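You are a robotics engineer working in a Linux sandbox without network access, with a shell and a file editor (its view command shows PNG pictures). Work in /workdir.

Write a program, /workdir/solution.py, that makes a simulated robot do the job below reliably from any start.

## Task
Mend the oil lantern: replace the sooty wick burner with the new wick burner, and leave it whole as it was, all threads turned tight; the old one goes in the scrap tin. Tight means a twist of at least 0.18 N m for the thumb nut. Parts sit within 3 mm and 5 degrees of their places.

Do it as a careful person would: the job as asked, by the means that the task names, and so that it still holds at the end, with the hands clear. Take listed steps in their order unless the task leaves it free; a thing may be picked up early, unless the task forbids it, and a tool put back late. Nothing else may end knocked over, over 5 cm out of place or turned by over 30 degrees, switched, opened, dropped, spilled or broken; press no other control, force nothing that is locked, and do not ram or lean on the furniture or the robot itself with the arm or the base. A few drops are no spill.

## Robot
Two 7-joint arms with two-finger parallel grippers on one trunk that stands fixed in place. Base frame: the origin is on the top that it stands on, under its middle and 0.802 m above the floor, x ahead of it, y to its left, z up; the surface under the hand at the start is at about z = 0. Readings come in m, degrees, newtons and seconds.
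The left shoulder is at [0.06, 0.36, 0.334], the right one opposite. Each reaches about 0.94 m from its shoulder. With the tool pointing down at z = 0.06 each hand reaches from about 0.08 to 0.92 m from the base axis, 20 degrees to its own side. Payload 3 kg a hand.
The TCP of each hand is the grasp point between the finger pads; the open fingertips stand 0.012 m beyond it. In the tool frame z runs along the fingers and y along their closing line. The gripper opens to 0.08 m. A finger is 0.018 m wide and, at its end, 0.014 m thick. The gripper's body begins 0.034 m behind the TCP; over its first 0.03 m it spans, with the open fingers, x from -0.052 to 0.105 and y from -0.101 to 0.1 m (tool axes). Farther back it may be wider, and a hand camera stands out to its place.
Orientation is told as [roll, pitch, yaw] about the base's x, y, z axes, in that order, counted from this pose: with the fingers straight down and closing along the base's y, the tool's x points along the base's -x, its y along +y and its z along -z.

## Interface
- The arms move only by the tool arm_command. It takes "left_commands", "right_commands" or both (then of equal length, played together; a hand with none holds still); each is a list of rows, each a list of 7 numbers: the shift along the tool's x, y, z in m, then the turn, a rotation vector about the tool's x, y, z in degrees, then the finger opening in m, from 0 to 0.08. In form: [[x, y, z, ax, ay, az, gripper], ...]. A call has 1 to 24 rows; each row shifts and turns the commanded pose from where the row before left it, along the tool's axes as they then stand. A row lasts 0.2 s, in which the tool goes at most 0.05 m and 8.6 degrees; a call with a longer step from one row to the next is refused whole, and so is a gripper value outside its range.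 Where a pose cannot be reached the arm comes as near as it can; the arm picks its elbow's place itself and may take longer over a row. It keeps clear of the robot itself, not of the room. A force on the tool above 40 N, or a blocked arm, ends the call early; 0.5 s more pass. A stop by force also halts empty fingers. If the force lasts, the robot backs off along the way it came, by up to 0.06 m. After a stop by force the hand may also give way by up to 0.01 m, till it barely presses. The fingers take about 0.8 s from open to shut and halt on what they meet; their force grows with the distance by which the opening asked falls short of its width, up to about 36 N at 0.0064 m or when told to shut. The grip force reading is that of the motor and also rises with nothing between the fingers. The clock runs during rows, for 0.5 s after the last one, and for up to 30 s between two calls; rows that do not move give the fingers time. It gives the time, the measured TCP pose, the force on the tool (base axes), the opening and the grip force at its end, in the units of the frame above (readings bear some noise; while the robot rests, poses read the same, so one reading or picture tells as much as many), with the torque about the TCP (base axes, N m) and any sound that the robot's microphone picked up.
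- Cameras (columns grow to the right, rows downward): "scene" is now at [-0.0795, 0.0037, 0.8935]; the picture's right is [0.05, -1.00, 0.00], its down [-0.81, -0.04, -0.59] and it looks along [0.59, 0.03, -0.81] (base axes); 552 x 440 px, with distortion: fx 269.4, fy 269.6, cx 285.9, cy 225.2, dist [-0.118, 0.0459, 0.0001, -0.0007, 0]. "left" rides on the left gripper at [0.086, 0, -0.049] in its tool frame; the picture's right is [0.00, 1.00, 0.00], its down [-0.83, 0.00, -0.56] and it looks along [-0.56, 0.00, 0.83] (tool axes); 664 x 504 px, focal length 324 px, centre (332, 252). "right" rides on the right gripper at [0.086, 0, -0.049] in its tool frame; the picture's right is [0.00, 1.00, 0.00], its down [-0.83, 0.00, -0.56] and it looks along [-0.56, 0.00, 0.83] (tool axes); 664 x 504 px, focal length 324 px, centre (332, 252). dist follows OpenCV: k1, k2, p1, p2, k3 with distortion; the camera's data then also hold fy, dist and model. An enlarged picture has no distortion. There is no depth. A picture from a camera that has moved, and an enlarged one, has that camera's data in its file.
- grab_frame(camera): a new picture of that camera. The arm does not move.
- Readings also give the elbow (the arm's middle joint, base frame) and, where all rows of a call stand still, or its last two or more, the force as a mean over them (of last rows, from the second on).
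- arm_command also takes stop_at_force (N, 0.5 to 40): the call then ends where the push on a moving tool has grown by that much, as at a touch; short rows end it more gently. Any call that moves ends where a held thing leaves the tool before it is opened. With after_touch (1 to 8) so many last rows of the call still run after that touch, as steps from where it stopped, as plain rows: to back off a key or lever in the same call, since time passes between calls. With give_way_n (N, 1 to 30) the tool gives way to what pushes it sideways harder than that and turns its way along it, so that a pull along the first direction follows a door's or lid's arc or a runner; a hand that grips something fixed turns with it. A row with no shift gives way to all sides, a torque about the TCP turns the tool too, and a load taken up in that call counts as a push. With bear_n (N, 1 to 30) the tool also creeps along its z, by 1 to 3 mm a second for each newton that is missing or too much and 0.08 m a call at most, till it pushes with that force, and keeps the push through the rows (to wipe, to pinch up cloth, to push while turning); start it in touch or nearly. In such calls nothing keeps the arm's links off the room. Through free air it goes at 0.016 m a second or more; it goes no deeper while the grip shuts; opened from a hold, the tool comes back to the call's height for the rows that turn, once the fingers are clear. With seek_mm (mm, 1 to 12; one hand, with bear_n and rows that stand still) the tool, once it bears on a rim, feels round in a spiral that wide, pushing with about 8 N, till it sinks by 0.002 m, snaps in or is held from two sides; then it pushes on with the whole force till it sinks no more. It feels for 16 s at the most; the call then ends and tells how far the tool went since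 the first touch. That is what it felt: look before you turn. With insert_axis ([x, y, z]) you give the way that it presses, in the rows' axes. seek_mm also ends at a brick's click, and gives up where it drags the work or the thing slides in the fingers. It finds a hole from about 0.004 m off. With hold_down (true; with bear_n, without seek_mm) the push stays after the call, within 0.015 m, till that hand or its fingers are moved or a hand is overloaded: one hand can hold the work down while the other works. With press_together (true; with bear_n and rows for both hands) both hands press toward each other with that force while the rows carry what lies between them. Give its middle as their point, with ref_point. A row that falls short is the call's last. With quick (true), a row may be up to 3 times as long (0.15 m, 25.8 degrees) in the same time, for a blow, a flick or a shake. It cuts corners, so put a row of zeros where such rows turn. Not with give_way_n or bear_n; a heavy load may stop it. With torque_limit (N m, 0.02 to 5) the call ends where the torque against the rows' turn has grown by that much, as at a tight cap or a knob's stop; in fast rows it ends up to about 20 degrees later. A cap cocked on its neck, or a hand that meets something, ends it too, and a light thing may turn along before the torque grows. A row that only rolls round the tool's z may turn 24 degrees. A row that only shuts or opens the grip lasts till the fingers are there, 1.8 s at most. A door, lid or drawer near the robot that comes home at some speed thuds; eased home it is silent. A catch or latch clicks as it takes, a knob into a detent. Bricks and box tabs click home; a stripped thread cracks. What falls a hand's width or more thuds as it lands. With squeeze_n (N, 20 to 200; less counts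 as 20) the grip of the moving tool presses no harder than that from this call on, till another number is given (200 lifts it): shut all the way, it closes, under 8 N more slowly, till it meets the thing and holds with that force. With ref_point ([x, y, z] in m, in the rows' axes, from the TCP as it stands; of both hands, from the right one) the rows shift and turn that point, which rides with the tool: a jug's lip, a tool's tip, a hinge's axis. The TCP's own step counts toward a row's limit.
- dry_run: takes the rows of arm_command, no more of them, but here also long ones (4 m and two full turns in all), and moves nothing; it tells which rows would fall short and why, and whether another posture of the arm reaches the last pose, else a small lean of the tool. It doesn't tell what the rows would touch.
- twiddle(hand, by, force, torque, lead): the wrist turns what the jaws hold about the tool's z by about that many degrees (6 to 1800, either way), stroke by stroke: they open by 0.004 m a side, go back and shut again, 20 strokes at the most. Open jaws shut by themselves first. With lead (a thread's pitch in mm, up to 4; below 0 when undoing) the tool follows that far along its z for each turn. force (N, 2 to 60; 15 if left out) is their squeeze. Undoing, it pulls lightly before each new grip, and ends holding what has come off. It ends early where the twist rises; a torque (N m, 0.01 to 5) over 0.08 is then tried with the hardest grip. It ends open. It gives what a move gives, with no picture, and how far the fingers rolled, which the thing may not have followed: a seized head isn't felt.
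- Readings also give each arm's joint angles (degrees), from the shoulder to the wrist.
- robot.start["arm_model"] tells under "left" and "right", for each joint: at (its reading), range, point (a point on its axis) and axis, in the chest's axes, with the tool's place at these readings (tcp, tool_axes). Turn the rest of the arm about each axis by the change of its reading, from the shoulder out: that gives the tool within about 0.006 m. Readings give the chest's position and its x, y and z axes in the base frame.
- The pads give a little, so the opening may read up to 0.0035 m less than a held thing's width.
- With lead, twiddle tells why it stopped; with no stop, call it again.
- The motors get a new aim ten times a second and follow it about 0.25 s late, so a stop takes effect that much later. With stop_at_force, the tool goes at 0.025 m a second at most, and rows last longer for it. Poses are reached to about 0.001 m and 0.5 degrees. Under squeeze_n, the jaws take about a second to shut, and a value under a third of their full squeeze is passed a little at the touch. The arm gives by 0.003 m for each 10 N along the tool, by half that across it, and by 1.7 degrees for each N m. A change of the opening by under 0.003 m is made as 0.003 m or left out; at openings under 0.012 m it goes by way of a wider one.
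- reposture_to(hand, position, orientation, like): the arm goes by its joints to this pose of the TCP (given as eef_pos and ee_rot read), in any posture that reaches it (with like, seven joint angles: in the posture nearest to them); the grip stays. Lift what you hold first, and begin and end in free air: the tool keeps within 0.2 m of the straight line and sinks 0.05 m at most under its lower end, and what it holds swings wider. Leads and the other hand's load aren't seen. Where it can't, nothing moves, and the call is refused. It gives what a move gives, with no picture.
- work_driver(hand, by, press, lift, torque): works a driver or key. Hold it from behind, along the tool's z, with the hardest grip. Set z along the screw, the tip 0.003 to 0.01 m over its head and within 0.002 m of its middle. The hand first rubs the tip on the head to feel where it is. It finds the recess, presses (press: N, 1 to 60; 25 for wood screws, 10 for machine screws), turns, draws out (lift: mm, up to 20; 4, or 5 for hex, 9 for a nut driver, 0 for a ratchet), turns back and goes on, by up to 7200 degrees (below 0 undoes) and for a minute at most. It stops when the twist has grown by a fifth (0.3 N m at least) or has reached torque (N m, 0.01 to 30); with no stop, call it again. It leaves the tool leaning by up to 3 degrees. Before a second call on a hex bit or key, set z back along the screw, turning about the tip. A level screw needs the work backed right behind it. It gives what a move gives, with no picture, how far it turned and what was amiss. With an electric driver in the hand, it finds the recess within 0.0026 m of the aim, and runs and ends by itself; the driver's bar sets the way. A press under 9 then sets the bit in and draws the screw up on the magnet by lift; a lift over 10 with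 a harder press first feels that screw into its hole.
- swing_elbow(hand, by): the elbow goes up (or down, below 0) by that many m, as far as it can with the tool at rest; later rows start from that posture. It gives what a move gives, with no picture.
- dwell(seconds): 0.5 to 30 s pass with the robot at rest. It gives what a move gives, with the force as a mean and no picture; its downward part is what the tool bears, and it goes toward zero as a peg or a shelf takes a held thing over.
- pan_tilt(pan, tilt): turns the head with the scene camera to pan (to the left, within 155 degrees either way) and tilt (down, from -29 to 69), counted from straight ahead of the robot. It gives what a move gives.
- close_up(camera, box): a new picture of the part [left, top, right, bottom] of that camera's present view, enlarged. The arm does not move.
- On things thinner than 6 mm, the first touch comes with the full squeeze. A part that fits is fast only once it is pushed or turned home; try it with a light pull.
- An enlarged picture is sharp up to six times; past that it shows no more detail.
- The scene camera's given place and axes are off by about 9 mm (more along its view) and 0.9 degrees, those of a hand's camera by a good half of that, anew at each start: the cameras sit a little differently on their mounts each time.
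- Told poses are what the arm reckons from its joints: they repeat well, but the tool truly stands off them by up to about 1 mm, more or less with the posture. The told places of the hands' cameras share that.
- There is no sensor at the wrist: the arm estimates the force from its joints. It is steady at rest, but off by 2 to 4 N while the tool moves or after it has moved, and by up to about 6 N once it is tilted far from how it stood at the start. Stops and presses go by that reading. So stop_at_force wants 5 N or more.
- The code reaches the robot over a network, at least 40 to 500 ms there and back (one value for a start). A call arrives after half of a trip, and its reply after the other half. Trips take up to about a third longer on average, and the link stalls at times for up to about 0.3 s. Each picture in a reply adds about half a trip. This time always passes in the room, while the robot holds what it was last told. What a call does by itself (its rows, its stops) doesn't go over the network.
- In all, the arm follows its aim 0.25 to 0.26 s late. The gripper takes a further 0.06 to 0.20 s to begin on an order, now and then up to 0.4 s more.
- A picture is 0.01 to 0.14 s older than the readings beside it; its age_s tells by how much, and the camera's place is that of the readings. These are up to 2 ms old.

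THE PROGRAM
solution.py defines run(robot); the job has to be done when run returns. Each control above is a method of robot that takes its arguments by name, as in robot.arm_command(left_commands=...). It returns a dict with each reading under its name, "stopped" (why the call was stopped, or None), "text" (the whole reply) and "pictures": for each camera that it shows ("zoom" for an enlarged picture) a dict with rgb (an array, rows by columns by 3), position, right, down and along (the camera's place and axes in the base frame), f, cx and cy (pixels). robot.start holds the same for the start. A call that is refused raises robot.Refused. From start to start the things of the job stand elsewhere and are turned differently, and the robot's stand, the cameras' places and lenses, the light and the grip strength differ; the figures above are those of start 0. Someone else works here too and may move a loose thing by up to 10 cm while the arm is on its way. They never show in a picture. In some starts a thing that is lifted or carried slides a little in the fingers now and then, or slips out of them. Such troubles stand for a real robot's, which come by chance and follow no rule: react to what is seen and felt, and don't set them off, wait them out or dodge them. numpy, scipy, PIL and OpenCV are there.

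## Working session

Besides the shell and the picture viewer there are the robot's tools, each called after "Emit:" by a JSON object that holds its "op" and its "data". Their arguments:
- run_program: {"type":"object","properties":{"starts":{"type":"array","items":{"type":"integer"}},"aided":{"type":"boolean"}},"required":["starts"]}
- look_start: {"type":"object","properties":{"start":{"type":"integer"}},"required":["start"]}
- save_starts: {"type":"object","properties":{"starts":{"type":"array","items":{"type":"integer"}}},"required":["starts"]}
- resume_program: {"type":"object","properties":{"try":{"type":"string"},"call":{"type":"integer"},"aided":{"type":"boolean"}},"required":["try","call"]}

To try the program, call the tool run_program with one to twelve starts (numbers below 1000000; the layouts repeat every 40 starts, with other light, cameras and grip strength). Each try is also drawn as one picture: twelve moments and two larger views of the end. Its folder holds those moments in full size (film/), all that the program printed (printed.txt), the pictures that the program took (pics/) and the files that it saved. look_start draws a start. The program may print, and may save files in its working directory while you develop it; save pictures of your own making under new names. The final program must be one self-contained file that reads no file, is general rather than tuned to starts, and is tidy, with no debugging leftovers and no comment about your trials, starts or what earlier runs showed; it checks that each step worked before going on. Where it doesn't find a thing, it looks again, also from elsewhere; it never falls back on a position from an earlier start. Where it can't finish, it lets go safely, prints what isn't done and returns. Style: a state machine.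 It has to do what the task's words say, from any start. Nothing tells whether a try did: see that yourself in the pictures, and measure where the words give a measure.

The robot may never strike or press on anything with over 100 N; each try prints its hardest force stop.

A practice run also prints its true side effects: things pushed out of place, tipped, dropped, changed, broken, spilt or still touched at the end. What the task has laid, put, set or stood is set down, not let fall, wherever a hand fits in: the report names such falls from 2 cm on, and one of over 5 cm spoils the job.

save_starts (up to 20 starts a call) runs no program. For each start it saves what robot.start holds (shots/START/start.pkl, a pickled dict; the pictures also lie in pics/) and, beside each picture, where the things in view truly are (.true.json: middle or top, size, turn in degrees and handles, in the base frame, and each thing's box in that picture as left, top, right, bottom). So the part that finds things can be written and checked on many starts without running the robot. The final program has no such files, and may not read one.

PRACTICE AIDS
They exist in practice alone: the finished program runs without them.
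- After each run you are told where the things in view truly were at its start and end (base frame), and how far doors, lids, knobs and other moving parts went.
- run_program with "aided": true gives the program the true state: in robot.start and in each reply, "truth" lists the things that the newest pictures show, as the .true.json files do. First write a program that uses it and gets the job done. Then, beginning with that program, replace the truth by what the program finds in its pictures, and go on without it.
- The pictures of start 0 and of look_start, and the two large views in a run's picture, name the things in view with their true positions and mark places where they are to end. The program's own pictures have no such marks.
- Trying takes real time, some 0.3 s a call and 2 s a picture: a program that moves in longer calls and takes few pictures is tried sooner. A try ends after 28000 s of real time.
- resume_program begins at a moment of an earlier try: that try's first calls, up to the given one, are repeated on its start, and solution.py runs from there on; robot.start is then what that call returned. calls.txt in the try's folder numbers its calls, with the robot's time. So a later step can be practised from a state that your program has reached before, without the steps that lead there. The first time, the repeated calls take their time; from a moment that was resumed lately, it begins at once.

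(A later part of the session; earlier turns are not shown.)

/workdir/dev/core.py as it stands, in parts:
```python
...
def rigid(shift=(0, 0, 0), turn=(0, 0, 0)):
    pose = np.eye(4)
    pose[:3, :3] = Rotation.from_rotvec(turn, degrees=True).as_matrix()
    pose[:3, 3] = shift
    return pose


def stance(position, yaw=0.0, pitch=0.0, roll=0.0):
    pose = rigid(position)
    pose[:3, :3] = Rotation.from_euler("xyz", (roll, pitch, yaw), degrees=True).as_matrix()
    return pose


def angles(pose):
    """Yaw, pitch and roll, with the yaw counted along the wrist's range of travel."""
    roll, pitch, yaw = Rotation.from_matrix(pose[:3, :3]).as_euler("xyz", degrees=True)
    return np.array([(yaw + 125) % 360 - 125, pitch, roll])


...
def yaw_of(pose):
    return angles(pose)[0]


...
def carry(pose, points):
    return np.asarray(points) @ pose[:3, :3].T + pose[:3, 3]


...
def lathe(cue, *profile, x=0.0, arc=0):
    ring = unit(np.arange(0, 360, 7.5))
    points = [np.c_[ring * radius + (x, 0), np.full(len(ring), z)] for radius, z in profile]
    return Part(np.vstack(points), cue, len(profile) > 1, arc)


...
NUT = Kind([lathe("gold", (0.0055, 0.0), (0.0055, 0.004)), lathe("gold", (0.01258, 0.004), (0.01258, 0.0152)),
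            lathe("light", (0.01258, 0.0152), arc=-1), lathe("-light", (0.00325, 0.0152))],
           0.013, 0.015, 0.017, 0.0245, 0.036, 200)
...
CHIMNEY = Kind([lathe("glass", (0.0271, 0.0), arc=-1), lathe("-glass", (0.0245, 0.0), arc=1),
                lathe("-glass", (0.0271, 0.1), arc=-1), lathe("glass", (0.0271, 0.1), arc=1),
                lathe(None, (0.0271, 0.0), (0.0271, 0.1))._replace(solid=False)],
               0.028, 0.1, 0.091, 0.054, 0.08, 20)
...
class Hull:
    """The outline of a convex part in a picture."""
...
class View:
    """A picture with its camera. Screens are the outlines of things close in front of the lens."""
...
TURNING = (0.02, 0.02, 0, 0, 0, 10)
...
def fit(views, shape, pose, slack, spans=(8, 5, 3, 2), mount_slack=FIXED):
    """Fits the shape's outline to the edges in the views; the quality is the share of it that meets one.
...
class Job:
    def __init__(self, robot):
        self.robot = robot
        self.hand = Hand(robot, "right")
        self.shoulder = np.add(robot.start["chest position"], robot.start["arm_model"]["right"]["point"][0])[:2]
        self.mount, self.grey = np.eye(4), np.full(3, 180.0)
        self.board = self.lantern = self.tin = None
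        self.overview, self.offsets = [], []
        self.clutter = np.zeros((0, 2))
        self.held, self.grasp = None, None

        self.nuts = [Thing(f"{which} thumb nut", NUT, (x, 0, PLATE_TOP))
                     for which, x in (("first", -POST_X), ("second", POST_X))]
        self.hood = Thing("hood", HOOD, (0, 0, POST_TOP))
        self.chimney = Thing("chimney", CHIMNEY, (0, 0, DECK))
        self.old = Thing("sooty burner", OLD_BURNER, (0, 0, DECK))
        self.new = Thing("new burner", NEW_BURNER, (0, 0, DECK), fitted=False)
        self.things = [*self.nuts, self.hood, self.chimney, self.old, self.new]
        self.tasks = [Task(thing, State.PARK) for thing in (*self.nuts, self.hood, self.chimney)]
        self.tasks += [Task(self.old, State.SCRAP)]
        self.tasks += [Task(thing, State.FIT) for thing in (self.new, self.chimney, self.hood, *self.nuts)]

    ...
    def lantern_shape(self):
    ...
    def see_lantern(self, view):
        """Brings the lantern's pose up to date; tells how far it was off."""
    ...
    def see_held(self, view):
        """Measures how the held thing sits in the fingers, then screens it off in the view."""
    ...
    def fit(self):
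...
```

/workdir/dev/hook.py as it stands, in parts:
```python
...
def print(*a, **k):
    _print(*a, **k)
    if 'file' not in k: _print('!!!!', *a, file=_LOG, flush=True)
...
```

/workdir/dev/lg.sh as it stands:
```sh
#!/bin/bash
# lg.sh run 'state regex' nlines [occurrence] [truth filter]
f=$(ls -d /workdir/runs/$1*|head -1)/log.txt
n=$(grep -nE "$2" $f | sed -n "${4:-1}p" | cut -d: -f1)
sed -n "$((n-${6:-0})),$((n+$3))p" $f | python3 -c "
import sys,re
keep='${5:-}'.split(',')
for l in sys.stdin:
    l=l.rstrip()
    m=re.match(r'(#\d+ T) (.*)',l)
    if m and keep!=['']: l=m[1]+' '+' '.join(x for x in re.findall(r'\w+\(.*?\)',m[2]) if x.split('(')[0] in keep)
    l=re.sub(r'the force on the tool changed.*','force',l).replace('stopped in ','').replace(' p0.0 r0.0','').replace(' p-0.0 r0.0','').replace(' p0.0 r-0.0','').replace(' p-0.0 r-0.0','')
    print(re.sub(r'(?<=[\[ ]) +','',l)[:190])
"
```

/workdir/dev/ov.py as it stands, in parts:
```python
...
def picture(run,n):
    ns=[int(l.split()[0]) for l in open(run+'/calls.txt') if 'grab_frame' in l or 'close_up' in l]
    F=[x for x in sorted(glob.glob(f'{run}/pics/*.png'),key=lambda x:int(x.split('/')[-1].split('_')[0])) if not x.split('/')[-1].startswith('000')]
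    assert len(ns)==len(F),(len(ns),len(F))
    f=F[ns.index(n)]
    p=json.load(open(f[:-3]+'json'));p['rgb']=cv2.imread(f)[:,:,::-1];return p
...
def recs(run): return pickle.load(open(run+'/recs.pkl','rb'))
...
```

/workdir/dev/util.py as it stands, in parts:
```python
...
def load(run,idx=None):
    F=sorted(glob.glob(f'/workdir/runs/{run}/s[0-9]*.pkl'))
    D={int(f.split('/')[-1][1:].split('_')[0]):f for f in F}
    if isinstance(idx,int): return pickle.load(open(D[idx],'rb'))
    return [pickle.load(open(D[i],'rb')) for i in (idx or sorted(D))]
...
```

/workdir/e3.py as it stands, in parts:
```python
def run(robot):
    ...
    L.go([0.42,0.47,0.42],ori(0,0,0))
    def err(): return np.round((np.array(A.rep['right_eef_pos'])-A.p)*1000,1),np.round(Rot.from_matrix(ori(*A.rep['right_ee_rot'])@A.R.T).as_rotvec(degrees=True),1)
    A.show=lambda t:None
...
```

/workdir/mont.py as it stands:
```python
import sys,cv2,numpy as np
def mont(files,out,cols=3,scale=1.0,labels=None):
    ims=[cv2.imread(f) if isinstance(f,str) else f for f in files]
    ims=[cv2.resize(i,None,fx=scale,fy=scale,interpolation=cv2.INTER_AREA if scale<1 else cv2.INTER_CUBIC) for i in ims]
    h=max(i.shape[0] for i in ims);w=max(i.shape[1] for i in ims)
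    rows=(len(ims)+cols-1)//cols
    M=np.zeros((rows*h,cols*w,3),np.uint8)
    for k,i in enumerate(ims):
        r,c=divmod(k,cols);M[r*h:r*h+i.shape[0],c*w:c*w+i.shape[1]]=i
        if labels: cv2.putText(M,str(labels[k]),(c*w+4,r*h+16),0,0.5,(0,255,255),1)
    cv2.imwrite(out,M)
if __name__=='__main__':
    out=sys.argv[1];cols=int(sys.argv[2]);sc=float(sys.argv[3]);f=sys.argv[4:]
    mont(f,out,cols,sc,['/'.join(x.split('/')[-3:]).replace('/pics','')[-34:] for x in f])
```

```bash
cd /workdir; dev/lg.sh 028_start10 '== FIT second' 32 1 L,n 0
```

```text
== FIT second thumb nut t=966 call 563
#564 970s r 16r (584.2,-97.4,232.1) y61.8 p0.0 r0.1 e[-0.2 -0.1 0.3] [0.1 -0. -0.2] F[0.4 -0.8 0.5] Tz-0.03 w24.7/0
#565 973s r 16r (543.9,28.5,232.0) y150.0 e[-0.1 -0. 0.7] [-0.1 -0.1 -0.1] F[-0.8 -0.5 2.6] Tz-0.09 w24.7/0
#566 T L(583,-36,10 y105) n(597,-86,155 y76) n(543,29,215 y25 t1)
 [160] see_held.locate [566] (542.0,29.5,213.5) y149.9 p-0.2 r-0.4 q0.83 0.0s
 [161] see_held.locate [566] (541.4,29.9,213.2) y149.9 p-1.1 r-0.4 q0.84 0.1s
 grasp (1.8,-0.1,-19.0) y0.0 p-0.1 r-0.3
 [162] see_lantern.fit [566] (583.6,-36.2,10.0) y104.4 q0.47 0.1s
 [163] see_lantern.locate [566] (583.6,-36.2,10.0) y104.4 q0.47 0.3s
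#567 976s r 6r (572.2,13.3,232.4) y149.4 p0.1 r0.3 e[0.4 0.5 -0.7] [0.1 -0. 0.1] F[-1.4 -1.3 1.9] Tz-0.12 w24.7/0
#568 979s r 12r (572.2,13.3,197.0) y149.4 p0.1 r0.3 e[-0.3 -0.7 -0.2] [0.1 -0. 0.1] F[0.5 1.2 2.2] Tz-0.12 w24.7/0 stop8
#569 980s r 2r (572.1,12.9,196.9) y149.5 p0.1 r0.3 e[-0.2 -0.3 -0. ] [0. -0. 0.1] F[0.5 1.1 2.2] Tz-0.12 w24.7/0
#570 982s r 8r (572.2,13.3,190.0) y149.4 p0.1 r0.3 e[0.1 0.6 0.2] [0.1 -0. 0.1] F[-0.8 0.2 1.1] Tz0.0 w24.7/0 stop8
#571 984s r 9r (572.2,13.5,177.3) y149.5 p0.1 r0.4 e[-0.3 0.2 5. ] [0. -0. 0.] F[-0.3 0.6 2.3] Tz0.08 w24.7/0 stop5 row 6 : force
#572 985s r 4r (572.2,13.5,177.5) y149.5 p0.1 r0.4 e[-0.4 0.2 4.8] [0. -0. 0.] F[-0.7 0.7 4. ] Tz0.08 w24.7/0 stop5 row 3 : force
#573 986s r 5r (572.2,13.5,182.3) y59.5 p0.4 r-0.1 e[0.5 -0.6 0.9] [-0.1 -0.4 0.2] F[1. 1.5 1.7] Tz0.03 w24.4/0 torq0.35
#574 988s r 3r (572.2,13.5,183.2) y59.5 p0.4 r-0.1 e[0.5 -0.6 0. ] [0. -0.4 0.2] F[1.2 1.5 1.6] Tz0.02 w35.6/36
#575 990s r 6r (572.2,13.5,183.2) y149.4 p0.1 r0.4 e[0.2 -0.1 0.5] [0.1 -0.1 -0.1] F[1.3 0.6 0.2] Tz0.02 w35.6/36
== SCREW_DOWN second thumb nut t=990 call 575
#576 T L(583,-36,10 y105) n(597,-86,155 y76) n(578,19,151 y-60 t54)
 [164] see_lantern.fit [576] (583.1,-36.2,10.0) y104.7 q0.43 0.1s
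 [165] see_lantern.locate [576] (582.8,-36.4,10.0) y105.3 q0.50 0.3s
 [166] centre_on.fit [576] (582.2,5.4,171.3) y105.3 q0.12 0.0s
!!!! SCREW_DOWN: cannot make out the second thumb nut on its stud
== NEXT_TASK second thumb nut t=990 call 576
== SCREW_DOWN second thumb nut t=990 call 576
#577 T L(583,-36,10 y105) n(597,-86,155 y76) n(578,19,151 y-60 t54)
 [167] see_lantern.fit [577] (582.9,-36.3,10.0) y105.1 q0.50 0.1s
 [168] see_lantern.locate [577] (582.9,-36.3,10.0) y105.0 q0.49 0.3s
 [169] centre_on.fit [577] (581.2,5.7,170.7) y105.1 q0.13 0.0s
!!!! SCREW_DOWN: cannot make out the second thumb nut on its stud
== NEXT_TASK second thumb nut t=990 call 577
== SCREW_DOWN second thumb nut t=990 call 577
```

```bash
cd /workdir; dev/lg.sh 028_start9 '!!!! PICK_UP' 6 1 L,ch 8; echo; dev/lg.sh 028_start11 '!!!! PICK_UP' 5 1 n 5; echo; dev/lg.sh 028_start11 '== FIT chimney' 24 1 L,ch 5
```

```text
#304 663s r 6r (578.7,-379.5,203.0) y-2.1 e[-0.5 0.4 -0.7] [-0.2 -0.1 0.2] F[-1.3 -1.3 -1.5] Tz-0.09 w79.9/80
#305 665s r 6r (578.7,-379.6,145.0) y-2.1 e[0.1 -0.2 0.2] [0.1 0.1 -0.2] F[1.3 -0.9 1. ] Tz-0.03 w79.9/80
#306 T L(702,-234,10 y63) ch(578,-380,10 y32)
 [95] pick_up.fit [306] (579.5,-380.7,10.0) y0.0 q0.31 0.0s
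#307 669s r 13r (579.5,-380.7,101.0) y-2.1 e[-0.3 -0.3 -0.5] [0.1 0.1 -0.2] F[0.5 -1.1 -0.2] Tz0.03 w79.9/80 stop8
#308 672s r 2r (579.3,-380.8,100.8) y-2.1 p0.1 r-0.1 e[-0.1 -0.1 -0.2] [0.1 0. -0.1] F[0.3 -1. -0.3] Tz0.04 w55.4/0 sque20
#309 676s r 15r (579.4,-380.8,120.8) y-2.1 p0.1 r-0.1 e[-0.5 -0.1 -0.2] [0.1 0. -0.1] F[-0.5 -1.2 -3. ] Tz-0.07 w55.4/0 stop12
#310 678s r 21r (579.1,-380.8,281.6) y-2.0 p0.1 r-0.2 e[0.4 0.1 -109.8] [0. -0.3 -0. ] F[1.2 -0.6 -1.2] Tz-0.29 w47.5/0 row 7 : the held thing left the tool; the commanded pose is now the me
!!!! PICK_UP: the chimney slipped out of the fingers
== NEXT_TASK chimney t=678 call 310
== PICK_UP chimney t=678 call 310
#311 680s r 5r (579.5,-380.7,203.0) y-2.0 p-0.2 r-0.2 e[-0.3 0.2 -0.2] [0.1 -0. 0. ] F[0.1 -0.2 -0.8] Tz-0.17 w11.3/0
#312 681s r 2r (579.5,-380.7,203.0) y-2.0 p-0.2 r-0.2 e[-0.3 0.2 -0.3] [0.1 0. -0. ] F[0.1 -0.2 -0.7] Tz-0.16 w0.0/0
#313 683s r 2r (579.4,-380.6,202.9) y-2.0 p-0.2 r-0.2 e[-0.3 -0.1 0.6] [0.1 0. -0. ] F[-0.3 -0.8 -1.5] Tz-0.17 w79.9/80
#314 685s r 6r (520.3,-378.2,203.0) y-2.2 e[-0.1 -0.3 0.2] [-0.2 0.2 -0.1] F[1.1 0.1 -0.4] Tz-0.14 w79.9/80

 [151] pick_up.fit [599] (687.4,-340.7,10.0) y0.0 q0.67 0.0s
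#600 1178s r 11r (687.4,-340.8,27.0) y1.8 e[-0. -0.4 -0.3] [-0.1 0.1 -0.1] F[-0.6 0.6 0.5] Tz-0.01 w35.8/36 stop8
#601 1180s r 2r (687.4,-341.0,26.9) y1.7 p0.0 r-0.1 e[-0. -0.1 -0.1] [-0. -0. -0.] F[-0.5 0.7 0.8] Tz-0.06 w24.7/0 sque200
#602 1184s r 15r (687.4,-341.0,46.9) y1.7 p0.0 r-0.1 e[0.5 0.3 0.4] [-0. -0. -0.] F[-0.2 -1.4 -2.4] Tz-0.15 w24.7/0 stop12
#603 1186s r 23r (687.6,-340.8,231.3) y1.7 p0.0 r-0.1 e[-0. -0.1 -124.8] [-0. -0.1 -0. ] F[-0.3 -0.3 0.2] Tz-0.16 w0.0/0 row 8 : the held thing left the tool; the commanded pose is now the m
!!!! PICK_UP: the second thumb nut slipped out of the fingers
== NEXT_TASK second thumb nut t=1186 call 603
== PICK_UP second thumb nut t=1186 call 603
#604 1188s r 8r (687.6,-340.9,226.5) y1.7 p-0.1 r-0.1 e[0. -0.2 0.3] [0. 0.2 0. ] F[-0.4 -1.6 -0.8] Tz-0.21 w0.0/0
#605 1190s r 2r (687.6,-340.9,226.5) y1.7 p-0.1 r-0.1 e[0.1 -0.2 0.2] [-0. 0.1 0. ] F[-0.4 -1.5 -0.7] Tz-0.2 w0.0/0
#606 1191s r 2r (687.6,-341.0,226.6) y1.7 p-0.0 r-0.1 e[0.1 -0.1 0.1] [-0. 0. 0.] F[-0.4 -1.5 -0.8] Tz-0.2 w36.0/36

 [93] pick_up.fit [306] (690.8,-181.1,10.0) y0.0 q0.36 0.0s
#307 644s r 13r (690.7,-181.1,101.0) y15.8 e[0.6 0.1 0.1] [-0.1 0. -0. ] F[-0.7 -0.3 1.2] Tz0.02 w79.9/80 stop8
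#308 647s r 2r (691.0,-181.1,101.1) y15.7 e[0.3 -0. 0.1] [-0. 0. 0.1] F[-1.6 -0.8 1.7] Tz0.01 w55.3/0 sque20
#309 651s r 15r (691.0,-181.1,121.1) y15.7 e[-0.2 0.3 -0.4] [-0. 0. -0.] F[-1.9 -0.3 -0.8] Tz-0.04 w55.3/0 stop12
#310 656s r 21r (690.9,-180.9,282.2) y15.7 e[-0.3 0.3 0.1] [-0. 0. 0.1] F[1. 0.1 -2.2] Tz-0.1 w55.3/0
== FIT chimney t=656 call 310
#311 660s r 15r (508.3,-63.0,282.2) y83.2 e[-0.2 0.1 -0.5] [0. 0.2 -0.1] F[-0.7 -1.3 -0.3] Tz-0.02 w55.3/0
#312 T L(502,-118,10 y118) ch(508,-65,190 y118)
 [94] see_held.locate [312] (508.0,-66.1,190.6) y83.2 p0.2 r-0.2 q0.44 0.0s
 [95] see_held.locate [312] (508.9,-65.5,188.6) y83.2 p1.8 r0.0 q0.51 0.1s
 grasp (-2.8,-0.0,-91.3) y-0.0 p0.0 r-0.1
 [96] see_lantern.fit [312] (501.7,-117.3,10.0) y118.1 q0.85 0.1s
#313 663s r 7r (502.1,-114.6,281.9) y83.1 p0.0 r0.1 e[-0.6 -0.1 -0.3] [0.1 0.2 -0.2] F[0. -0.6 -1.8] Tz-0.17 w55.3/0
#314 667s r 16r (502.0,-114.6,222.1) y83.2 p0.1 r0.0 e[0.3 0. -0.3] [0. 0.1 -0. ] F[-0.1 -0.4 -0.8] Tz0.02 w55.3/0 stop8
#315 671s r 16r (502.1,-114.6,162.2) y83.1 p-0.0 r0.1 e[-0.2 -0.2 -0.2] [0.1 0.2 -0.2] F[-1.4 1.6 -0.4] Tz-0.07 w55.3/0 stop8
#316 672s r 2r (502.0,-114.7,162.1) y83.2 p0.1 r0.0 e[-0.1 -0.1 -0. ] [0. 0.1 -0.1] F[-1.5 1.7 -0.5] Tz-0.07 w55.3/0
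#317 674s r 8r (502.1,-114.6,155.3) y83.1 p-0.0 r0.1 e[0.2 -0.2 0.1] [0.1 -0.1 0.1] F[0.5 -0.6 -1.7] Tz-0.08 w55.3/0 stop8
#318 676s r 11r (502.1,-114.7,139.4) y83.2 p-0.1 r0.2 e[0.4 0.2 10.9] [0. -0. 0.] F[-0.5 0.5 1.6] Tz0.09 w55.3/0 stop5 row 5 : force
#319 678s r 8r (502.1,-114.7,139.1) y83.2 p-0.1 r0.2 e[0.7 0.3 11.2] [0.1 -0. 0. ] F[-0.3 0.2 2. ] Tz0.09 w55.3/0 stop5 row 3 : force
#320 680s r 6r (502.1,-114.7,153.3) y83.2 p-0.1 r0.2 e[0.2 0.3 -0.1] [0. -0. 0.] F[-0.6 0. -2. ] Tz-0.21 w55.3/0
#321 682s r 6r (501.7,-114.3,155.3) y83.1 p0.0 r0.1 e[0.5 -0.3 -0.2] [0.1 -0.1 0.1] F[-0.9 -0.5 -3.9] Tz-0.07 w55.3/0 stop8
#322 683s r 11r (501.9,-114.4,139.2) y83.2 p-0.0 r0.1 e[0.4 0.3 10.7] [0.1 -0.1 0.1] F[-1.2 -0.6 -0.3] Tz-0.01 w55.3/0 stop5 row 5 : force
#323 685s r 8r (501.9,-114.4,139.4) y83.2 p-0.0 r0.1 e[0.4 0.4 10.5] [0. -0.1 0.1] F[-1.7 -0.8 0.7] Tz-0.13 w55.3/0 stop5 row 4 : force
#324 687s r 6r (501.9,-114.4,153.3) y83.2 p-0.0 r0.1 e[0.1 0.2 0.3] [0. -0.1 0.1] F[-2.6 1.1 -1.3] Tz-0.22 w55.3/0
#325 689s r 6r (502.2,-115.2,155.2) y83.1 p-0.0 r0.1 e[-0.2 0.1 -0.3] [0.1 -0.1 0.1] F[-2.4 1.7 -2.3] Tz-0.17 w55.3/0 stop8
#326 691s r 11r (502.0,-115.1,139.1) y83.2 p-0.1 r0.2 e[-0. -0.3 10.7] [0. -0.2 0. ] F[-0.6 0.3 -0.2] Tz-0.11 w55.3/0 stop5 row 5 : force
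#327 692s r 8r (502.0,-115.1,139.3) y83.2 p-0.1 r0.2 e[0.2 -0.1 10.5] [0. -0.1 0. ] F[-0.8 -0.5 0.8] Tz-0.11 w55.3/0 stop5 row 3 : force
#328 694s r 6r (502.0,-115.1,153.3) y83.2 p-0.1 r0.2 e[0.2 -0.4 0.4] [0. -0.1 0. ] F[0.3 -1.7 -2.5] Tz-0.09 w55.3/0
#329 696s r 6r (502.6,-114.0,155.3) y83.1 p0.0 r0.1 e[-0.4 -0.3 -0.6] [0.1 -0.2 0.1] F[0. -0.8 -2.2] Tz-0.14 w55.3/0 stop8
#330 698s r 11r (502.4,-114.1,139.0) y83.2 p-0.1 r0.1 e[0.1 0. 10.9] [0. -0.1 0.1] F[-0.2 -0.3 0.8] Tz-0.03 w55.3/0 stop5 row 5 : force
```

```bash
cd /workdir; cat > dev/st.py <<'E'
# stats of fits against truth
import sys,re,glob,numpy as np,collections
rows=collections.defaultdict(list); ins=collections.defaultdict(list)
K={'thumb':'n','hood':'hd','chimney':'ch','sooty':'old','new':'new'}
for d in sorted(sum([glob.glob(f'/workdir/runs/{r}*') for r in sys.argv[1:]],[])):
    T={}; kind=None; st=None; L=open(d+'/log.txt').read().split('\n'); npk=0; tag=d.split('start')[-1]
    for i,l in enumerate(L):
        if l.startswith('=='):
            if st=='FIT' and npk: ins[kind].append(f'{tag}:{npk}')
            npk=0
            st=l.split()[1]; kind=next((v for k,v in K.items() if k in l),None)
        if st=='FIT' and 'stop5' in l and 'stop8' in L[i-1]: npk+=1
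        m=re.match(r'#(\d+) T (.*)',l)
        if m: T=[(a,*map(float,(x,y,z,w))) for a,x,y,z,w in re.findall(r'(\w+)\((-?\d+),(-?\d+),(-?\d+) y(-?\d+)',m[2])]
        m=re.match(r'\s+\[(\d+)\] (\w+)\.(\w+) \[.*\] \((\S+),(\S+),(\S+)\) y(\S+) .* q(\S+)',l)
        if m and T:
            who=m[2]; k='L' if who in('see_lantern','calibrate','survey') else 'tin' if who=='scrap' else kind
            if who=='see_lantern' and 'see_lantern' in L[i+1]: continue
            if who=='see_held' and 'see_held' in L[i-1]: continue
            p=np.array([float(m[j]) for j in (4,5,6)])
            c=[t for t in T if t[0]==k]
            if not c: continue
            t=min(c,key=lambda t:np.hypot(*(p[:2]-t[1:3])))
            rows[(who,k,st if who=='see_held' else '')].append((float(m[8]),np.hypot(*(p[:2]-t[1:3])),p[2]-t[3],tag,m[1]))
for k,v in sorted(rows.items(),key=str):
    q=np.array([r[0] for r in v]); e=np.array([r[1] for r in v]); z=np.array([r[2] for r in v])
    w=sorted(v)[:3]
    print(' '.join(map(str,k)).ljust(26),len(v),'q',np.round(np.percentile(q,(10,50)),2),'exy',np.round(np.percentile(e,(50,90)),1),'ez',np.round(np.percentile(z,(10,50,90)),1),'low',' '.join(f'{r[3]}/{r[4]}:{r[0]}' for r in w))
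for k,v in ins.items(): print('pecks',k,' '.join(v))
E
python3 dev/st.py 027 028
```

```text
calibrate L                24 q [0.49 0.93] exy [1.5 6.2] ez [0. 0. 0.] low 9/2:0.33 11/2:0.41 3/2:0.48
centre_on n                768 q [0.76 0.86] exy [0.5 1. ] ez [-1.4 -0.9 -0.4] low 10/184:0.09 10/175:0.09 10/172:0.1
find ch                    13 q [0.43 0.54] exy [1.2 1.6] ez [0. 0. 0.] low 5/104:0.41 9/96:0.42 0/92:0.45
find hd                    14 q [0.9 0.9] exy [0.8 1.1] ez [0. 0. 0.] low 1/105:0.34 10/106:0.9 11/100:0.9
find n                     26 q [0.66 0.77] exy [0.8 1.4] ez [0. 0. 0.] low 6/145:0.28 12/139:0.64 3/104:0.65
find new                   14 q [0.58 0.64] exy [0.6 1.1] ez [0. 0. 0.] low 10/95:0.11 3/89:0.58 11/87:0.59
pick_up ch                 13 q [0.31 0.36] exy [1.8 2. ] ez [0. 0. 0.] low 9/95:0.31 9/97:0.31 6/96:0.31
pick_up hd                 13 q [0.63 0.76] exy [0.7 1.1] ez [0. 0. 0.] low 1/104:0.25 5/110:0.62 7/102:0.66
pick_up n                  25 q [0.61 0.64] exy [1.2 1.8] ez [0. 0. 0.] low 6/144:0.0 0/103:0.53 5/115:0.61
pick_up new                13 q [0.6  0.67] exy [0.7 1.1] ez [0. 0. 0.] low 10/94:0.0 3/90:0.59 7/92:0.62
scrap tin                  12 q [0.54 0.68] exy [0.9 1.4] ez [0. 0. 0.] low 0/86:0.51 7/90:0.53 10/92:0.61
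see_held ch FIT            13 q [0.45 0.55] exy [1.1 1.3] ez [-0.5 -0.1  1.5] low 11/97:0.4 11/94:0.44 3/96:0.49
see_held ch PARK           12 q [0.48 0.58] exy [0.9 2.4] ez [-1.1 -0.4  0.2] low 7/85:0.45 10/87:0.47 11/81:0.53
see_held hd FIT            12 q [0.89 0.91] exy [0.6 0.7] ez [-1.  -0.5 -0.1] low 6/102:0.89 12/97:0.89 10/108:0.9
see_held hd PARK           12 q [0.91 0.91] exy [0.4 1. ] ez [-1.1 -0.7 -0.4] low 3/80:0.9 10/84:0.91 7/82:0.91
see_held n FIT             23 q [0.8  0.83] exy [0.8 1.1] ez [-1.5 -1.1 -0.7] low 7/147:0.79 11/107:0.8 9/150:0.8
see_held n PARK            24 q [0.69 0.72] exy [0.6 1. ] ez [-1.9 -1.4 -0.8] low 9/77:0.56 1/43:0.64 1/81:0.69
see_held new FIT           12 q [0.55 0.58] exy [0.7 0.9] ez [-1.  -0.9 -0.3] low 3/91:0.54 5/101:0.55 6/92:0.55
see_held old SCRAP         12 q [0.44 0.48] exy [1.9 4.5] ez [-0.6  0.7  3.1] low 9/86:0.41 2/84:0.44 0/84:0.46
see_lantern L              990 q [0.62 0.75] exy [0.7 1.3] ez [0. 0. 0.] low 2/197:0.08 2/195:0.08 2/199:0.09
survey L                   24 q [0.47 0.58] exy [ 21.  121.8] ez [0. 0. 0.] low 1/0:0.35 8/0:0.42 9/0:0.46
take_stock n               36 q [0.51 0.57] exy [191.4 327.3] ez [-145. -145. -145.] low 10/5:0.46 5/5:0.5 8/5:0.51
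pecks new 0:1 2:1 3:1 5:1 1:1 10:1 11:1 12:1 6:1 7:1 8:1 9:1
pecks ch 0:2 2:3 3:5 5:1 1:1 10:1 11:14 11:4 12:8 6:2 7:1 8:1 9:13
pecks hd 0:1 2:1 3:1 5:1 1:1 10:1 11:1 12:1 6:1 7:1 8:1 9:1
pecks n 0:1 2:1 2:1 3:3 3:1 5:1 5:1 1:1 1:1 10:1 10:1 11:1 11:1 12:1 12:1 6:1 6:1 7:1 7:1 8:2 8:1 9:1 9:1
```

```bash
cd /workdir; python3 - <<'E'
import json,glob
f=sorted(glob.glob('shots/*/pics/*right*.true.json'))
seen={}
for g in f:
    d=json.load(open(g)); d=d if isinstance(d,list) else d.get('things',d)
    for t in d:
        if 'foot_top_z' in t: seen.setdefault(t['name'],set()).add((tuple(t['foot_top_z']),tuple(t.get('size',()))))
for k,v in seen.items(): print(k,list(v)[:3])
E
cat > dev/st2.py <<'E'
import sys,re,glob,numpy as np
name,short=sys.argv[1],sys.argv[2]
for d in sorted(sum([glob.glob(f'/workdir/runs/{r}*') for r in sys.argv[3:]],[])):
    L=open(d+'/log.txt').read().split('\n'); on=False
    for i,l in enumerate(L):
        if l.startswith('=='):
            if on and last is not None:
                R=np.array([[np.cos(yw),np.sin(yw)],[-np.sin(yw),np.cos(yw)]])
                print(d[-7:],'held err',np.round(R@(est-th),1),'L err',np.round(R@(Le-tl),1),'rel',np.round(R@(est-th-Le+tl),1),'grasp',g,'n',n,'last-first',np.round(R@(last-first),1),'z',zs[:3],zs[-1])
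            on=l.startswith('== FIT') and name in l; first=last=None; n=0; zs=[]
        if not on: continue
        m=re.match(r'#(\d+) T (.*)',l)
        if m:
            T=[(a,*map(float,(x,y,z,w))) for a,x,y,z,w in re.findall(r'(\w+)\((-?\d+),(-?\d+),(-?\d+) y(-?\d+)',m[2])]
            th=np.array(max((t for t in T if t[0]==short),key=lambda t:t[3])[1:3]); tl=np.array([t for t in T if t[0]=='L'][0][1:3])
        m=re.match(r'\s+\[(\d+)\] (\w+)\.(\w+) \[.*\] \((\S+),(\S+),(\S+)\) y(\S+) .* q(\S+)',l)
        if m and m[2]=='see_held' and 'see_held' not in L[i-1]: est=np.array([float(m[4]),float(m[5])])
        if m and m[2]=='see_lantern': Le=np.array([float(m[4]),float(m[5])])
        if 'grasp' in l: g=l.split()[1]+l.split()[3]
        m=re.match(r'#\d+ \d+s r \d+r \((\S+),(\S+),(\S+)\) y(\S+) .*?e\[(.*?)\].*stop5',l)
        if m:
            e=np.array(m[5].split(),float); p=np.array([float(m[1]),float(m[2])])+e[:2]; yw=np.radians(float(m[4]))
            if 'stop8' in L[i-1]: n+=1; zs.append(round(e[2]-2,1))
            else: zs[-1]=round(e[2]-2,1)
            last=p
            if first is None: first=np.array([float(m[1]),float(m[2])])
E
python3 dev/st2.py chimney ch 027 028; python3 dev/st2.py thumb n 027 028 | cut -c1-150
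```

```text
lantern base [((0.01, 0.166), (0.136, 0.136, 0.156))]
new wick burner [((0.01, 0.056), (0.032, 0.032, 0.046))]
glass chimney [((0.05, 0.15), (0.056, 0.054, 0.1))]
lantern hood [((0.151, 0.189), (0.132, 0.058, 0.038)), ((0.151, 0.19), (0.132, 0.058, 0.038))]
thumb nut [((0.155, 0.17), (0.026, 0.024, 0.015))]
sooty wick burner [((0.05, 0.096), (0.032, 0.032, 0.046))]
scrap tin [((0.01, 0.04), (0.13, 0.1, 0.03))]
lantern leaflet [((0.0, 0.265), (0.42, 0.193, 0.265))]
grey work board [((0.0, 0.02), (0.9, 0.37, 0.02))]
_start0 held err [-0.3  0.4] L err [0.7 0.7] rel [-1.  -0.3] grasp (-1.9,0.4,-91.0)p-0.1 n 2 last-first [-0.5  0.3] z [np.float64(8.2), np.float64(-0.2)] -0.2
_start2 held err [-0.1  0.6] L err [0.2 0.3] rel [-0.3  0.2] grasp (0.1,0.1,-91.1)p-0.5 n 3 last-first [ 0.2 -0.1] z [np.float64(9.1), np.float64(7.6), np.float64(-0.3)] -0.3
_start3 held err [-1.1 -0.6] L err [ 0.1 -0.7] rel [-1.2  0.1] grasp (-0.1,-0.4,-91.3)p1.1 n 5 last-first [-0.2  0.8] z [np.float64(8.2), np.float64(8.5), np.float64(8.2)] 0.3
_start5 held err [-1.4  0.7] L err [-0.2  0.7] rel [-1.2  0.1] grasp (-2.4,0.0,-91.3)p-0.2 n 1 last-first [ 0.1 -0.5] z [np.float64(-0.1)] -0.1
_start1 held err [-1.2  0.1] L err [-0.3  0.1] rel [-0.9  0.1] grasp (-0.1,0.5,-91.2)p-0.1 n 1 last-first [ 0.3 -0.1] z [np.float64(-0.3)] -0.3
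start10 held err [-0.7 -0.4] L err [-0.   0.4] rel [-0.7 -0.8] grasp (-2.1,-0.0,-91.8)p-0.4 n 1 last-first [0. 0.] z [np.float64(-0.5)] -0.5
start11 held err [-1.1 -0.1] L err [0.7 0.4] rel [-1.8 -0.5] grasp (-2.8,-0.0,-91.3)p0.0 n 14 last-first [ 0.5 -2.2] z [np.float64(9.2), np.float64(8.5), np.float64(8.5)] 8.4
start11 held err [ 1.1 -0.4] L err [0.8 0.5] rel [ 0.2 -0.9] grasp (-1.3,-0.2,-93.4)p1.4 n 4 last-first [-0.1 -0.4] z [np.float64(6.1), np.float64(5.7), np.float64(6.9)] -1.7
start12 held err [-0.6 -0.2] L err [ 0.3 -0. ] rel [-0.9 -0.1] grasp (-0.2,-0.4,-91.4)p-0.2 n 8 last-first [-0.8 -0.3] z [np.float64(8.4), np.float64(8.2), np.float64(8.4)] -0.1
_start6 held err [-1.2  0.7] L err [-0.4  0.7] rel [-0.8 -0. ] grasp (-1.9,-0.7,-91.4)p-0.3 n 2 last-first [0.  0.1] z [np.float64(8.5), np.float64(-0.3)] -0.3
_start7 held err [-0.5  0. ] L err [-0.3  0.4] rel [-0.2 -0.4] grasp (-2.0,-0.0,-91.2)p0.9 n 1 last-first [-0.1  0.1] z [np.float64(-0.1)] -0.1
_start8 held err [-1.1  0.3] L err [0.  0.4] rel [-1.1 -0.1] grasp (-2.5,-0.2,-91.1)p-0.1 n 1 last-first [ 0.3 -0.4] z [np.float64(-0.2)] -0.2
_start9 held err [-0.6  0.2] L err [ 0.5 -0.1] rel [-1.1  0.2] grasp (-2.7,-0.1,-90.5)p0.1 n 13 last-first [-1.2 -1. ] z [np.float64(10.0), np.float64(9.9), np.float64(10.0)] 1.1
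_start0 held err [ 0.4 -1. ] L err [-0.7 -0.6] rel [ 1.  -0.5] grasp (2.0,-0.2,-18.6)p0.0 n 1 last-first [ 0.  -0.1] z [np.float64(0.1)] 0.1
_start2 held err [0.8 0.5] L err [ 0.1 -0. ] rel [0.7 0.5] grasp (0.8,0.2,-18.5)p-0.1 n 1 last-first [-0.4  0.2] z [np.float64(-0.1)] -0.1
_start2 held err [ 0.4 -0. ] L err [0.4 0.3] rel [-0.  -0.3] grasp (1.4,0.2,-18.5)p0.0 n 1 last-first [ 0.2 -0.3] z [np.float64(-0.4)] -0.4
_start3 held err [-0.1  0.2] L err [-0.9 -0.3] rel [0.7 0.5] grasp (0.8,0.1,-18.1)p-0.1 n 3 last-first [0.1 0.7] z [np.float64(3.3), np.float64(3.3), 
_start3 held err [ 0.  -0.3] L err [-0.2 -0.3] rel [0.2 0. ] grasp (0.3,-0.0,-17.2)p-0.1 n 1 last-first [-0.1 -0.4] z [np.float64(0.4)] 0.4
_start5 held err [0.1 0.5] L err [-0.3  0.3] rel [0.4 0.2] grasp (1.4,0.4,-18.2)p0.0 n 1 last-first [-0.   0.2] z [np.float64(-0.2)] -0.2
_start5 held err [1.1 0.2] L err [-0.3  0.8] rel [ 1.5 -0.6] grasp (2.1,0.1,-18.7)p-0.2 n 1 last-first [ 0.5 -0.8] z [np.float64(0.0)] 0.0
_start1 held err [0.1 0.4] L err [-0.3  1. ] rel [ 0.3 -0.6] grasp (1.3,0.3,-18.7)p-0.1 n 1 last-first [-0.1 -0.1] z [np.float64(-0.8)] -0.8
_start1 held err [0.4 0.7] L err [-0.7  0.3] rel [1.  0.4] grasp (1.5,0.2,-18.1)p0.0 n 1 last-first [ 0.7 -0.2] z [np.float64(-0.1)] -0.1
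start10 held err [ 0.8 -0.1] L err [0.4 0.5] rel [ 0.3 -0.6] grasp (1.1,-0.1,-18.6)p0.1 n 1 last-first [ 0.2 -0.2] z [np.float64(0.1)] 0.1
start10 held err [1.1 0.1] L err [-0.6 -0.1] rel [1.7 0.2] grasp (1.8,-0.1,-19.0)p-0.1 n 1 last-first [0.4 0. ] z [np.float64(2.8)] 2.8
start11 held err [0.  0.2] L err [ 0.1 -0.2] rel [-0.   0.4] grasp (0.3,-0.0,-18.2)p0.0 n 1 last-first [-0.4  0.3] z [np.float64(0.1)] 0.1
start11 held err [-0.8 -0. ] L err [-1.5 -0.3] rel [0.8 0.3] grasp (0.9,0.0,-18.0)p0.1 n 1 last-first [0.8 0.2] z [np.float64(0.5)] 0.5
start12 held err [ 0.6 -0.7] L err [-0.4 -0.1] rel [ 1.  -0.6] grasp (0.8,-0.1,-18.1)p0.1 n 1 last-first [0.3 0.1] z [np.float64(0.5)] 0.5
start12 held err [ 0.7 -0.4] L err [-0.1 -1.2] rel [0.8 0.8] grasp (0.6,-0.1,-18.0)p0.1 n 1 last-first [0.  0.2] z [np.float64(0.2)] 0.2
_start6 held err [ 0.8 -0.3] L err [1.  0.6] rel [-0.2 -0.9] grasp (2.0,0.2,-18.2)p-0.1 n 1 last-first [-0.3 -0.1] z [np.float64(0.2)] 0.2
_start6 held err [1.3 0.2] L err [1.1 0.6] rel [ 0.2 -0.5] grasp (2.2,0.2,-18.3)p0.0 n 1 last-first [ 0.  -0.5] z [np.float64(-0.5)] -0.5
_start7 held err [0.7 0.3] L err [-0.1  0.6] rel [ 0.9 -0.3] grasp (1.6,0.1,-18.2)p-0.1 n 1 last-first [ 0.3 -0.3] z [np.float64(-0.1)] -0.1
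_start7 held err [ 0.4 -0.2] L err [0.6 0.2] rel [-0.2 -0.4] grasp (1.4,0.2,-18.1)p0.0 n 1 last-first [-0.3 -0.3] z [np.float64(0.0)] 0.0
_start8 held err [0.4 0.1] L err [0.4 0.4] rel [-0.  -0.4] grasp (1.0,1.1,-18.4)p0.1 n 2 last-first [-0.3  0.4] z [np.float64(3.3), np.float64(0.2)] 0
_start8 held err [0.2 0.3] L err [0.3 1.5] rel [-0.1 -1.2] grasp (0.9,0.4,-17.6)p0.2 n 1 last-first [ 0.3 -0.5] z [np.float64(0.2)] 0.2
_start9 held err [ 1.3 -0.1] L err [-0.1 -0.2] rel [1.4 0.1] grasp (1.5,-0.5,-17.7)p0.1 n 1 last-first [-0.2  0.4] z [np.float64(0.2)] 0.2
_start9 held err [ 0.2 -0.2] L err [-1.  -0.6] rel [1.2 0.3] grasp (1.3,-0.4,-18.4)p0.1 n 1 last-first [ 1.1 -0.1] z [np.float64(0.2)] 0.2
```

```bash
cd /workdir; cat dev/ov.py; ls runs/028_start9/pics | head -5; ls runs/028_start9/pics | wc -l; du -sh runs; df -h . | tail -1
```

```text
# overlay recorded fits: python3 ov.py run cols scale rec[,rec..]   (rec or rec:viewindex, or pN for a bare picture)
import sys,json,glob,pickle,cv2,numpy as np
from core import *
sys.path.insert(0,'/workdir')
from mont import mont
np.set_printoptions(precision=4,suppress=True,linewidth=200)
LENS0=np.array([[0,0.8271,0.562,-0.086],[1,0,0,0],[0,0.562,-0.8271,0.049],[0,0,0,1]])
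def rundir(r): return sorted(glob.glob(f'/workdir/runs/{r}*'))[0]
def picture(run,n):
    ns=[int(l.split()[0]) for l in open(run+'/calls.txt') if 'grab_frame' in l or 'close_up' in l]
    F=[x for x in sorted(glob.glob(f'{run}/pics/*.png'),key=lambda x:int(x.split('/')[-1].split('_')[0])) if not x.split('/')[-1].startswith('000')]
    assert len(ns)==len(F),(len(ns),len(F))
    f=F[ns.index(n)]
    p=json.load(open(f[:-3]+'json'));p['rgb']=cv2.imread(f)[:,:,::-1];return p
def mkview(run,d):
    v=View(picture(run,d['n']),d['hand'] if 'hand' in d else d['told']@inv(LENS0),inv(d['told'])@d['camera'],d['grey']);v.screens=[Hull(c) for c in d['screens']];return v
def recs(run): return pickle.load(open(run+'/recs.pkl','rb'))
def draw(v,shape,pose,scale=2,label=''):
    im=cv2.resize((np.clip(v.rgb*185,0,255)).astype(np.uint8)[:,:,::-1],None,fx=scale,fy=scale,interpolation=cv2.INTER_CUBIC)
    for cue,X,N in v.outline(shape,pose):
        f=v.pixels(carry(pose,X));o,s=v.edges(cue,f,N,2)
        for p,oo,ss in zip(f,o,s):
            cv2.circle(im,tuple(np.round(((p+.5)*scale-.5)*8).astype(int)),12,(0,0,255) if not ss else (255,0,255) if abs(oo)>1.2 else (255,255,0),-1,cv2.LINE_AA,3)
    cv2.putText(im,label,(8,36),0,1.1,(0,255,255),2)
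    return im
if __name__=='__main__':
    ims=[]
    for spec in sys.argv[3:]:
        r,items=spec.split('/');run=rundir(r);R=recs(run)
        for it in items.split(','):
            if it[0]=='p':
                im=cv2.resize(picture(run,int(it[1:]))['rgb'][:,:,::-1].copy(),None,fx=2,fy=2);cv2.putText(im,f'{r} {it}',(8,36),0,1.1,(0,255,255),2);ims.append(im);continue
            i,k=(it.split(':')+['0'])[:2];rec=R[int(i)];d=rec['views'][int(k)]
            ims.append(draw(mkview(run,d),[Part(*p) for p in rec['shape']],rec['pose'],label=f"{r} [{i}] {rec['who']} #{d['n']} q{rec['q']:.2f}"))
    mont(ims,'/workdir/v/m1.png',int(sys.argv[1]),float(sys.argv[2]))
000_left.json
000_left.png
000_right.json
000_right.png
000_scene.json
230
1.4G	runs
/dev/vda        252G  2.9G   79G   4% /
```

```bash
cd /workdir/dev; cat > off.py <<'E'
# offline re-fit of calibration + held things with the present core.py, against truth
import sys,re,glob,pickle,os,numpy as np
import core; from core import *; import ov
def load():
    if os.path.exists('/tmp/off.pkl'): return pickle.load(open('/tmp/off.pkl','rb'))
    out=[]
    for d in sorted(glob.glob('/workdir/runs/02[78]*')):
        R=ov.recs(d); T={}; st={}; cur=None
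        for l in open(d+'/log.txt'):
            if l.startswith('=='): cur=l
            m=re.match(r'#(\d+) T (.*)',l)
            if m: T[int(m[1])]=[(a,*map(float,(x,y,z,w))) for a,x,y,z,w in re.findall(r'(\w+)\((-?\d+),(-?\d+),(-?\d+) y(-?\d+)',m[2])]; st[int(m[1])]=cur
        cal=[r for r in R if r['who']=='calibrate' and r['name']=='fit'][-1]
        items=[]
        for i,r in enumerate(R):
            n=r['views'][0]['n']
            if r['who']=='see_held' and R[i-1]['who']!='see_held' and st[n].startswith('== FIT'):
                l=[x for x in R[i:i+5] if x['who']=='see_lantern' and x['views'][0]['n']==n][-1]
                k=next(v for kk,v in {'first':'n1','second':'n2','hood':'hd','chimney':'ch','new':'new'}.items() if kk in st[n])
                items.append((k,r,l,T[n],ov.picture(d,n)))
        out.append((d[-7:],cal,[ov.picture(d,v['n']) for v in cal['views']],items,T[cal['views'][-1]['n']]))
    pickle.dump(out,open('/tmp/off.pkl','wb')); return out
class R0:
    start={'right_eef_pos':[0,0,0],'right_ee_rot':[0,0,0],'chest position':[0,0,0],'arm_model':{'right':{'point':[[0,0,0]]}}}
def mk(p,d,mount,nscr=2):
    v=View(p,d['hand'],mount,d['grey']); v.screens=[Hull(c) for c in d['screens'][:nscr]]; return v
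def main(verbose=False):
    E={}; Z=[]
    for tag,cal,pics,items,T0 in load():
        j=Job(R0); views=[mk(p,d,np.eye(4)) for p,d in zip(pics,cal['views'])]
        s=fit(views,j.lantern_shape(),cal['args'][0],TURNING,(30,30,20,15,10,6,4,3,2,2),(0.01,)*3+(1,)*3)
        mount=inv(views[0].told)@views[0].camera; Z.append(s.quality)
        for k,r,l,T,p in items:
            v=mk(p,r['views'][0],mount)
            order=['new','ch','hd','n1','n2']; th=dict(zip(order,(j.new,j.chimney,j.hood,*j.nuts)))
            j.old.fitted=False
            for o in order: th[o].fitted=order.index(o)<order.index(k)
            j.held=th[k]; j.grasp=inv(v.hand)@r['args'][0][0]; j.lantern=l['args'][0] if l['name']=='fit' else l['pose']
            j.see_held(v); j.see_lantern(v)
            e=(v.hand@j.grasp)[:3,3]*1000-np.array(max((t for t in T if t[0]==k.rstrip('12')),key=lambda t:t[3])[1:4])
            tl=[t for t in T if t[0]=='L'][0]
            el=(j.lantern@rigid((th[k].seat[0,3],0,0)))[:3,3]*1000-carry(stance(tl[1:4],tl[4]+180*round((yaw_of(j.lantern)-tl[4])/180)),(th[k].seat[0,3]*1000,0,0))
            Rr=v.hand[:3,:3].T; E.setdefault(k.rstrip('12'),[]).append(np.r_[Rr@e,(Rr@el)[:2],(Rr@(e-el))[:2],angles(j.grasp)[1]])
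    print('cal q',np.round(np.mean(Z),3))
    for k,e in E.items():
        e=np.array(e); print(k.ljust(4),'held',e[:,:3].mean(0).round(2),'L',e[:,3:5].mean(0).round(2),'rel',e[:,5:7].mean(0).round(2),'sd',e[:,5:7].std(0).round(2),'zsd',e[:,2].std().round(2),'pitch',e[:,7].mean().round(2))
if __name__=='__main__': main()
E
time python3 off.py; sed -i 's/^POST_X, POST_TOP, STUD_TOP, PLATE_TOP, DECK = .*/POST_X, POST_TOP, STUD_TOP, PLATE_TOP, DECK = 0.052, 0.1412, 0.156, 0.1452, 0.04/' core.py; python3 off.py
```

```text
cal q 0.954
new  held [ 0.51  0.25 -0.72] L [-0.04  0.23] rel [0.55 0.02] sd [0.38 0.41] zsd 0.27 pitch -0.01
ch   held [-0.51  0.12 -0.08] L [0.15 0.3 ] rel [-0.67 -0.18] sd [0.56 0.35] zsd 0.88 pitch 0.12
hd   held [ 0.06  0.17 -0.54] L [-0.02  0.13] rel [0.08 0.03] sd [0.38 0.56] zsd 0.36 pitch 0.08
n    held [ 0.46 -0.   -1.1 ] L [-0.06  0.18] rel [ 0.52 -0.19] sd [0.63 0.63] zsd 0.35 pitch 0.0
cal q 0.956
new  held [0.54 0.24 0.02] L [0.06 0.24] rel [ 0.48 -0.  ] sd [0.39 0.4 ] zsd 0.27 pitch -0.01
ch   held [-0.46  0.14  0.62] L [0.22 0.29] rel [-0.68 -0.15] sd [0.55 0.37] zsd 0.82 pitch 0.12
hd   held [0.09 0.16 0.19] L [-0.04  0.1 ] rel [0.13 0.07] sd [0.38 0.56] zsd 0.35 pitch 0.08
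n    held [ 0.51 -0.02 -0.37] L [-0.01  0.16] rel [ 0.53 -0.18] sd [0.62 0.62] zsd 0.34 pitch 0.0
real	0m41.744s
user	0m40.761s
sys	0m0.743s
```

```bash
cd /workdir/dev; cat > t5.py <<'E'
import core,off,sys
from core import *
def nut(r,top=0.0152): return [lathe("gold", (0.0055, 0.0), (0.0055, 0.004)), lathe("gold", (r, 0.004), (r, top)),lathe("light", (r, top), arc=-1), lathe("-light", (0.00325, top))]
def ch(a,b,c,d): return [lathe("glass", (a, 0.0), arc=-1), lathe("-glass", (b, 0.0), arc=1),lathe("-glass", (c, 0.1), arc=-1), lathe("glass", (d, 0.1), arc=1),lathe(None, (0.0271, 0.0), (0.0271, 0.1))._replace(solid=False)]
V=[(nut(0.0125,0.015),ch(.0271,.0245,.0275,.0271)),(nut(0.01245,0.015),ch(.0275,.0245,.0275,.0275)),(nut(0.0125,0.0152),ch(.0271,.0245,.0271,.0265)),(nut(0.0124,0.0152),ch(.0277,.0240,.0271,.0271))]
for n,c in V[int(sys.argv[1])::2]:
    core.NUT.shape[:]=n; core.CHIMNEY.shape[:]=c; off.main()
E
(python3 t5.py 0 > /tmp/a &  python3 t5.py 1 > /tmp/b; wait); grep -E '^(n |ch)' /tmp/a /tmp/b; python3 ov.py 2 0.5 028_start11/94,93 028_start9/98 028_start10/160
```

```text
/tmp/a:ch   held [-0.48  0.1   0.43] L [0.22 0.29] rel [-0.7  -0.19] sd [0.55 0.34] zsd 0.75 pitch 0.26
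/tmp/a:n    held [-0.24 -0.03  0.18] L [-0.02  0.14] rel [-0.23 -0.17] sd [0.62 0.63] zsd 0.34 pitch 0.0
/tmp/a:ch   held [-0.53  0.1   0.81] L [0.22 0.29] rel [-0.75 -0.19] sd [0.49 0.33] zsd 0.9 pitch 0.17
/tmp/a:n    held [ 0.12 -0.02 -0.13] L [0.02 0.15] rel [ 0.11 -0.17] sd [0.61 0.64] zsd 0.34 pitch 0.0
/tmp/b:ch   held [0.08 0.13 0.19] L [0.22 0.3 ] rel [-0.14 -0.16] sd [0.5  0.32] zsd 0.37 pitch 0.13
/tmp/b:n    held [-0.48 -0.03  0.34] L [0.01 0.13] rel [-0.49 -0.16] sd [0.6  0.65] zsd 0.36 pitch 0.0
/tmp/b:ch   held [0.64 0.14 0.09] L [0.22 0.29] rel [ 0.42 -0.16] sd [0.83 0.37] zsd 0.95 pitch 0.31
/tmp/b:n    held [-0.36 -0.02  0.18] L [0.06 0.13] rel [-0.42 -0.16] sd [0.6  0.66] zsd 0.35 pitch 0.0
```

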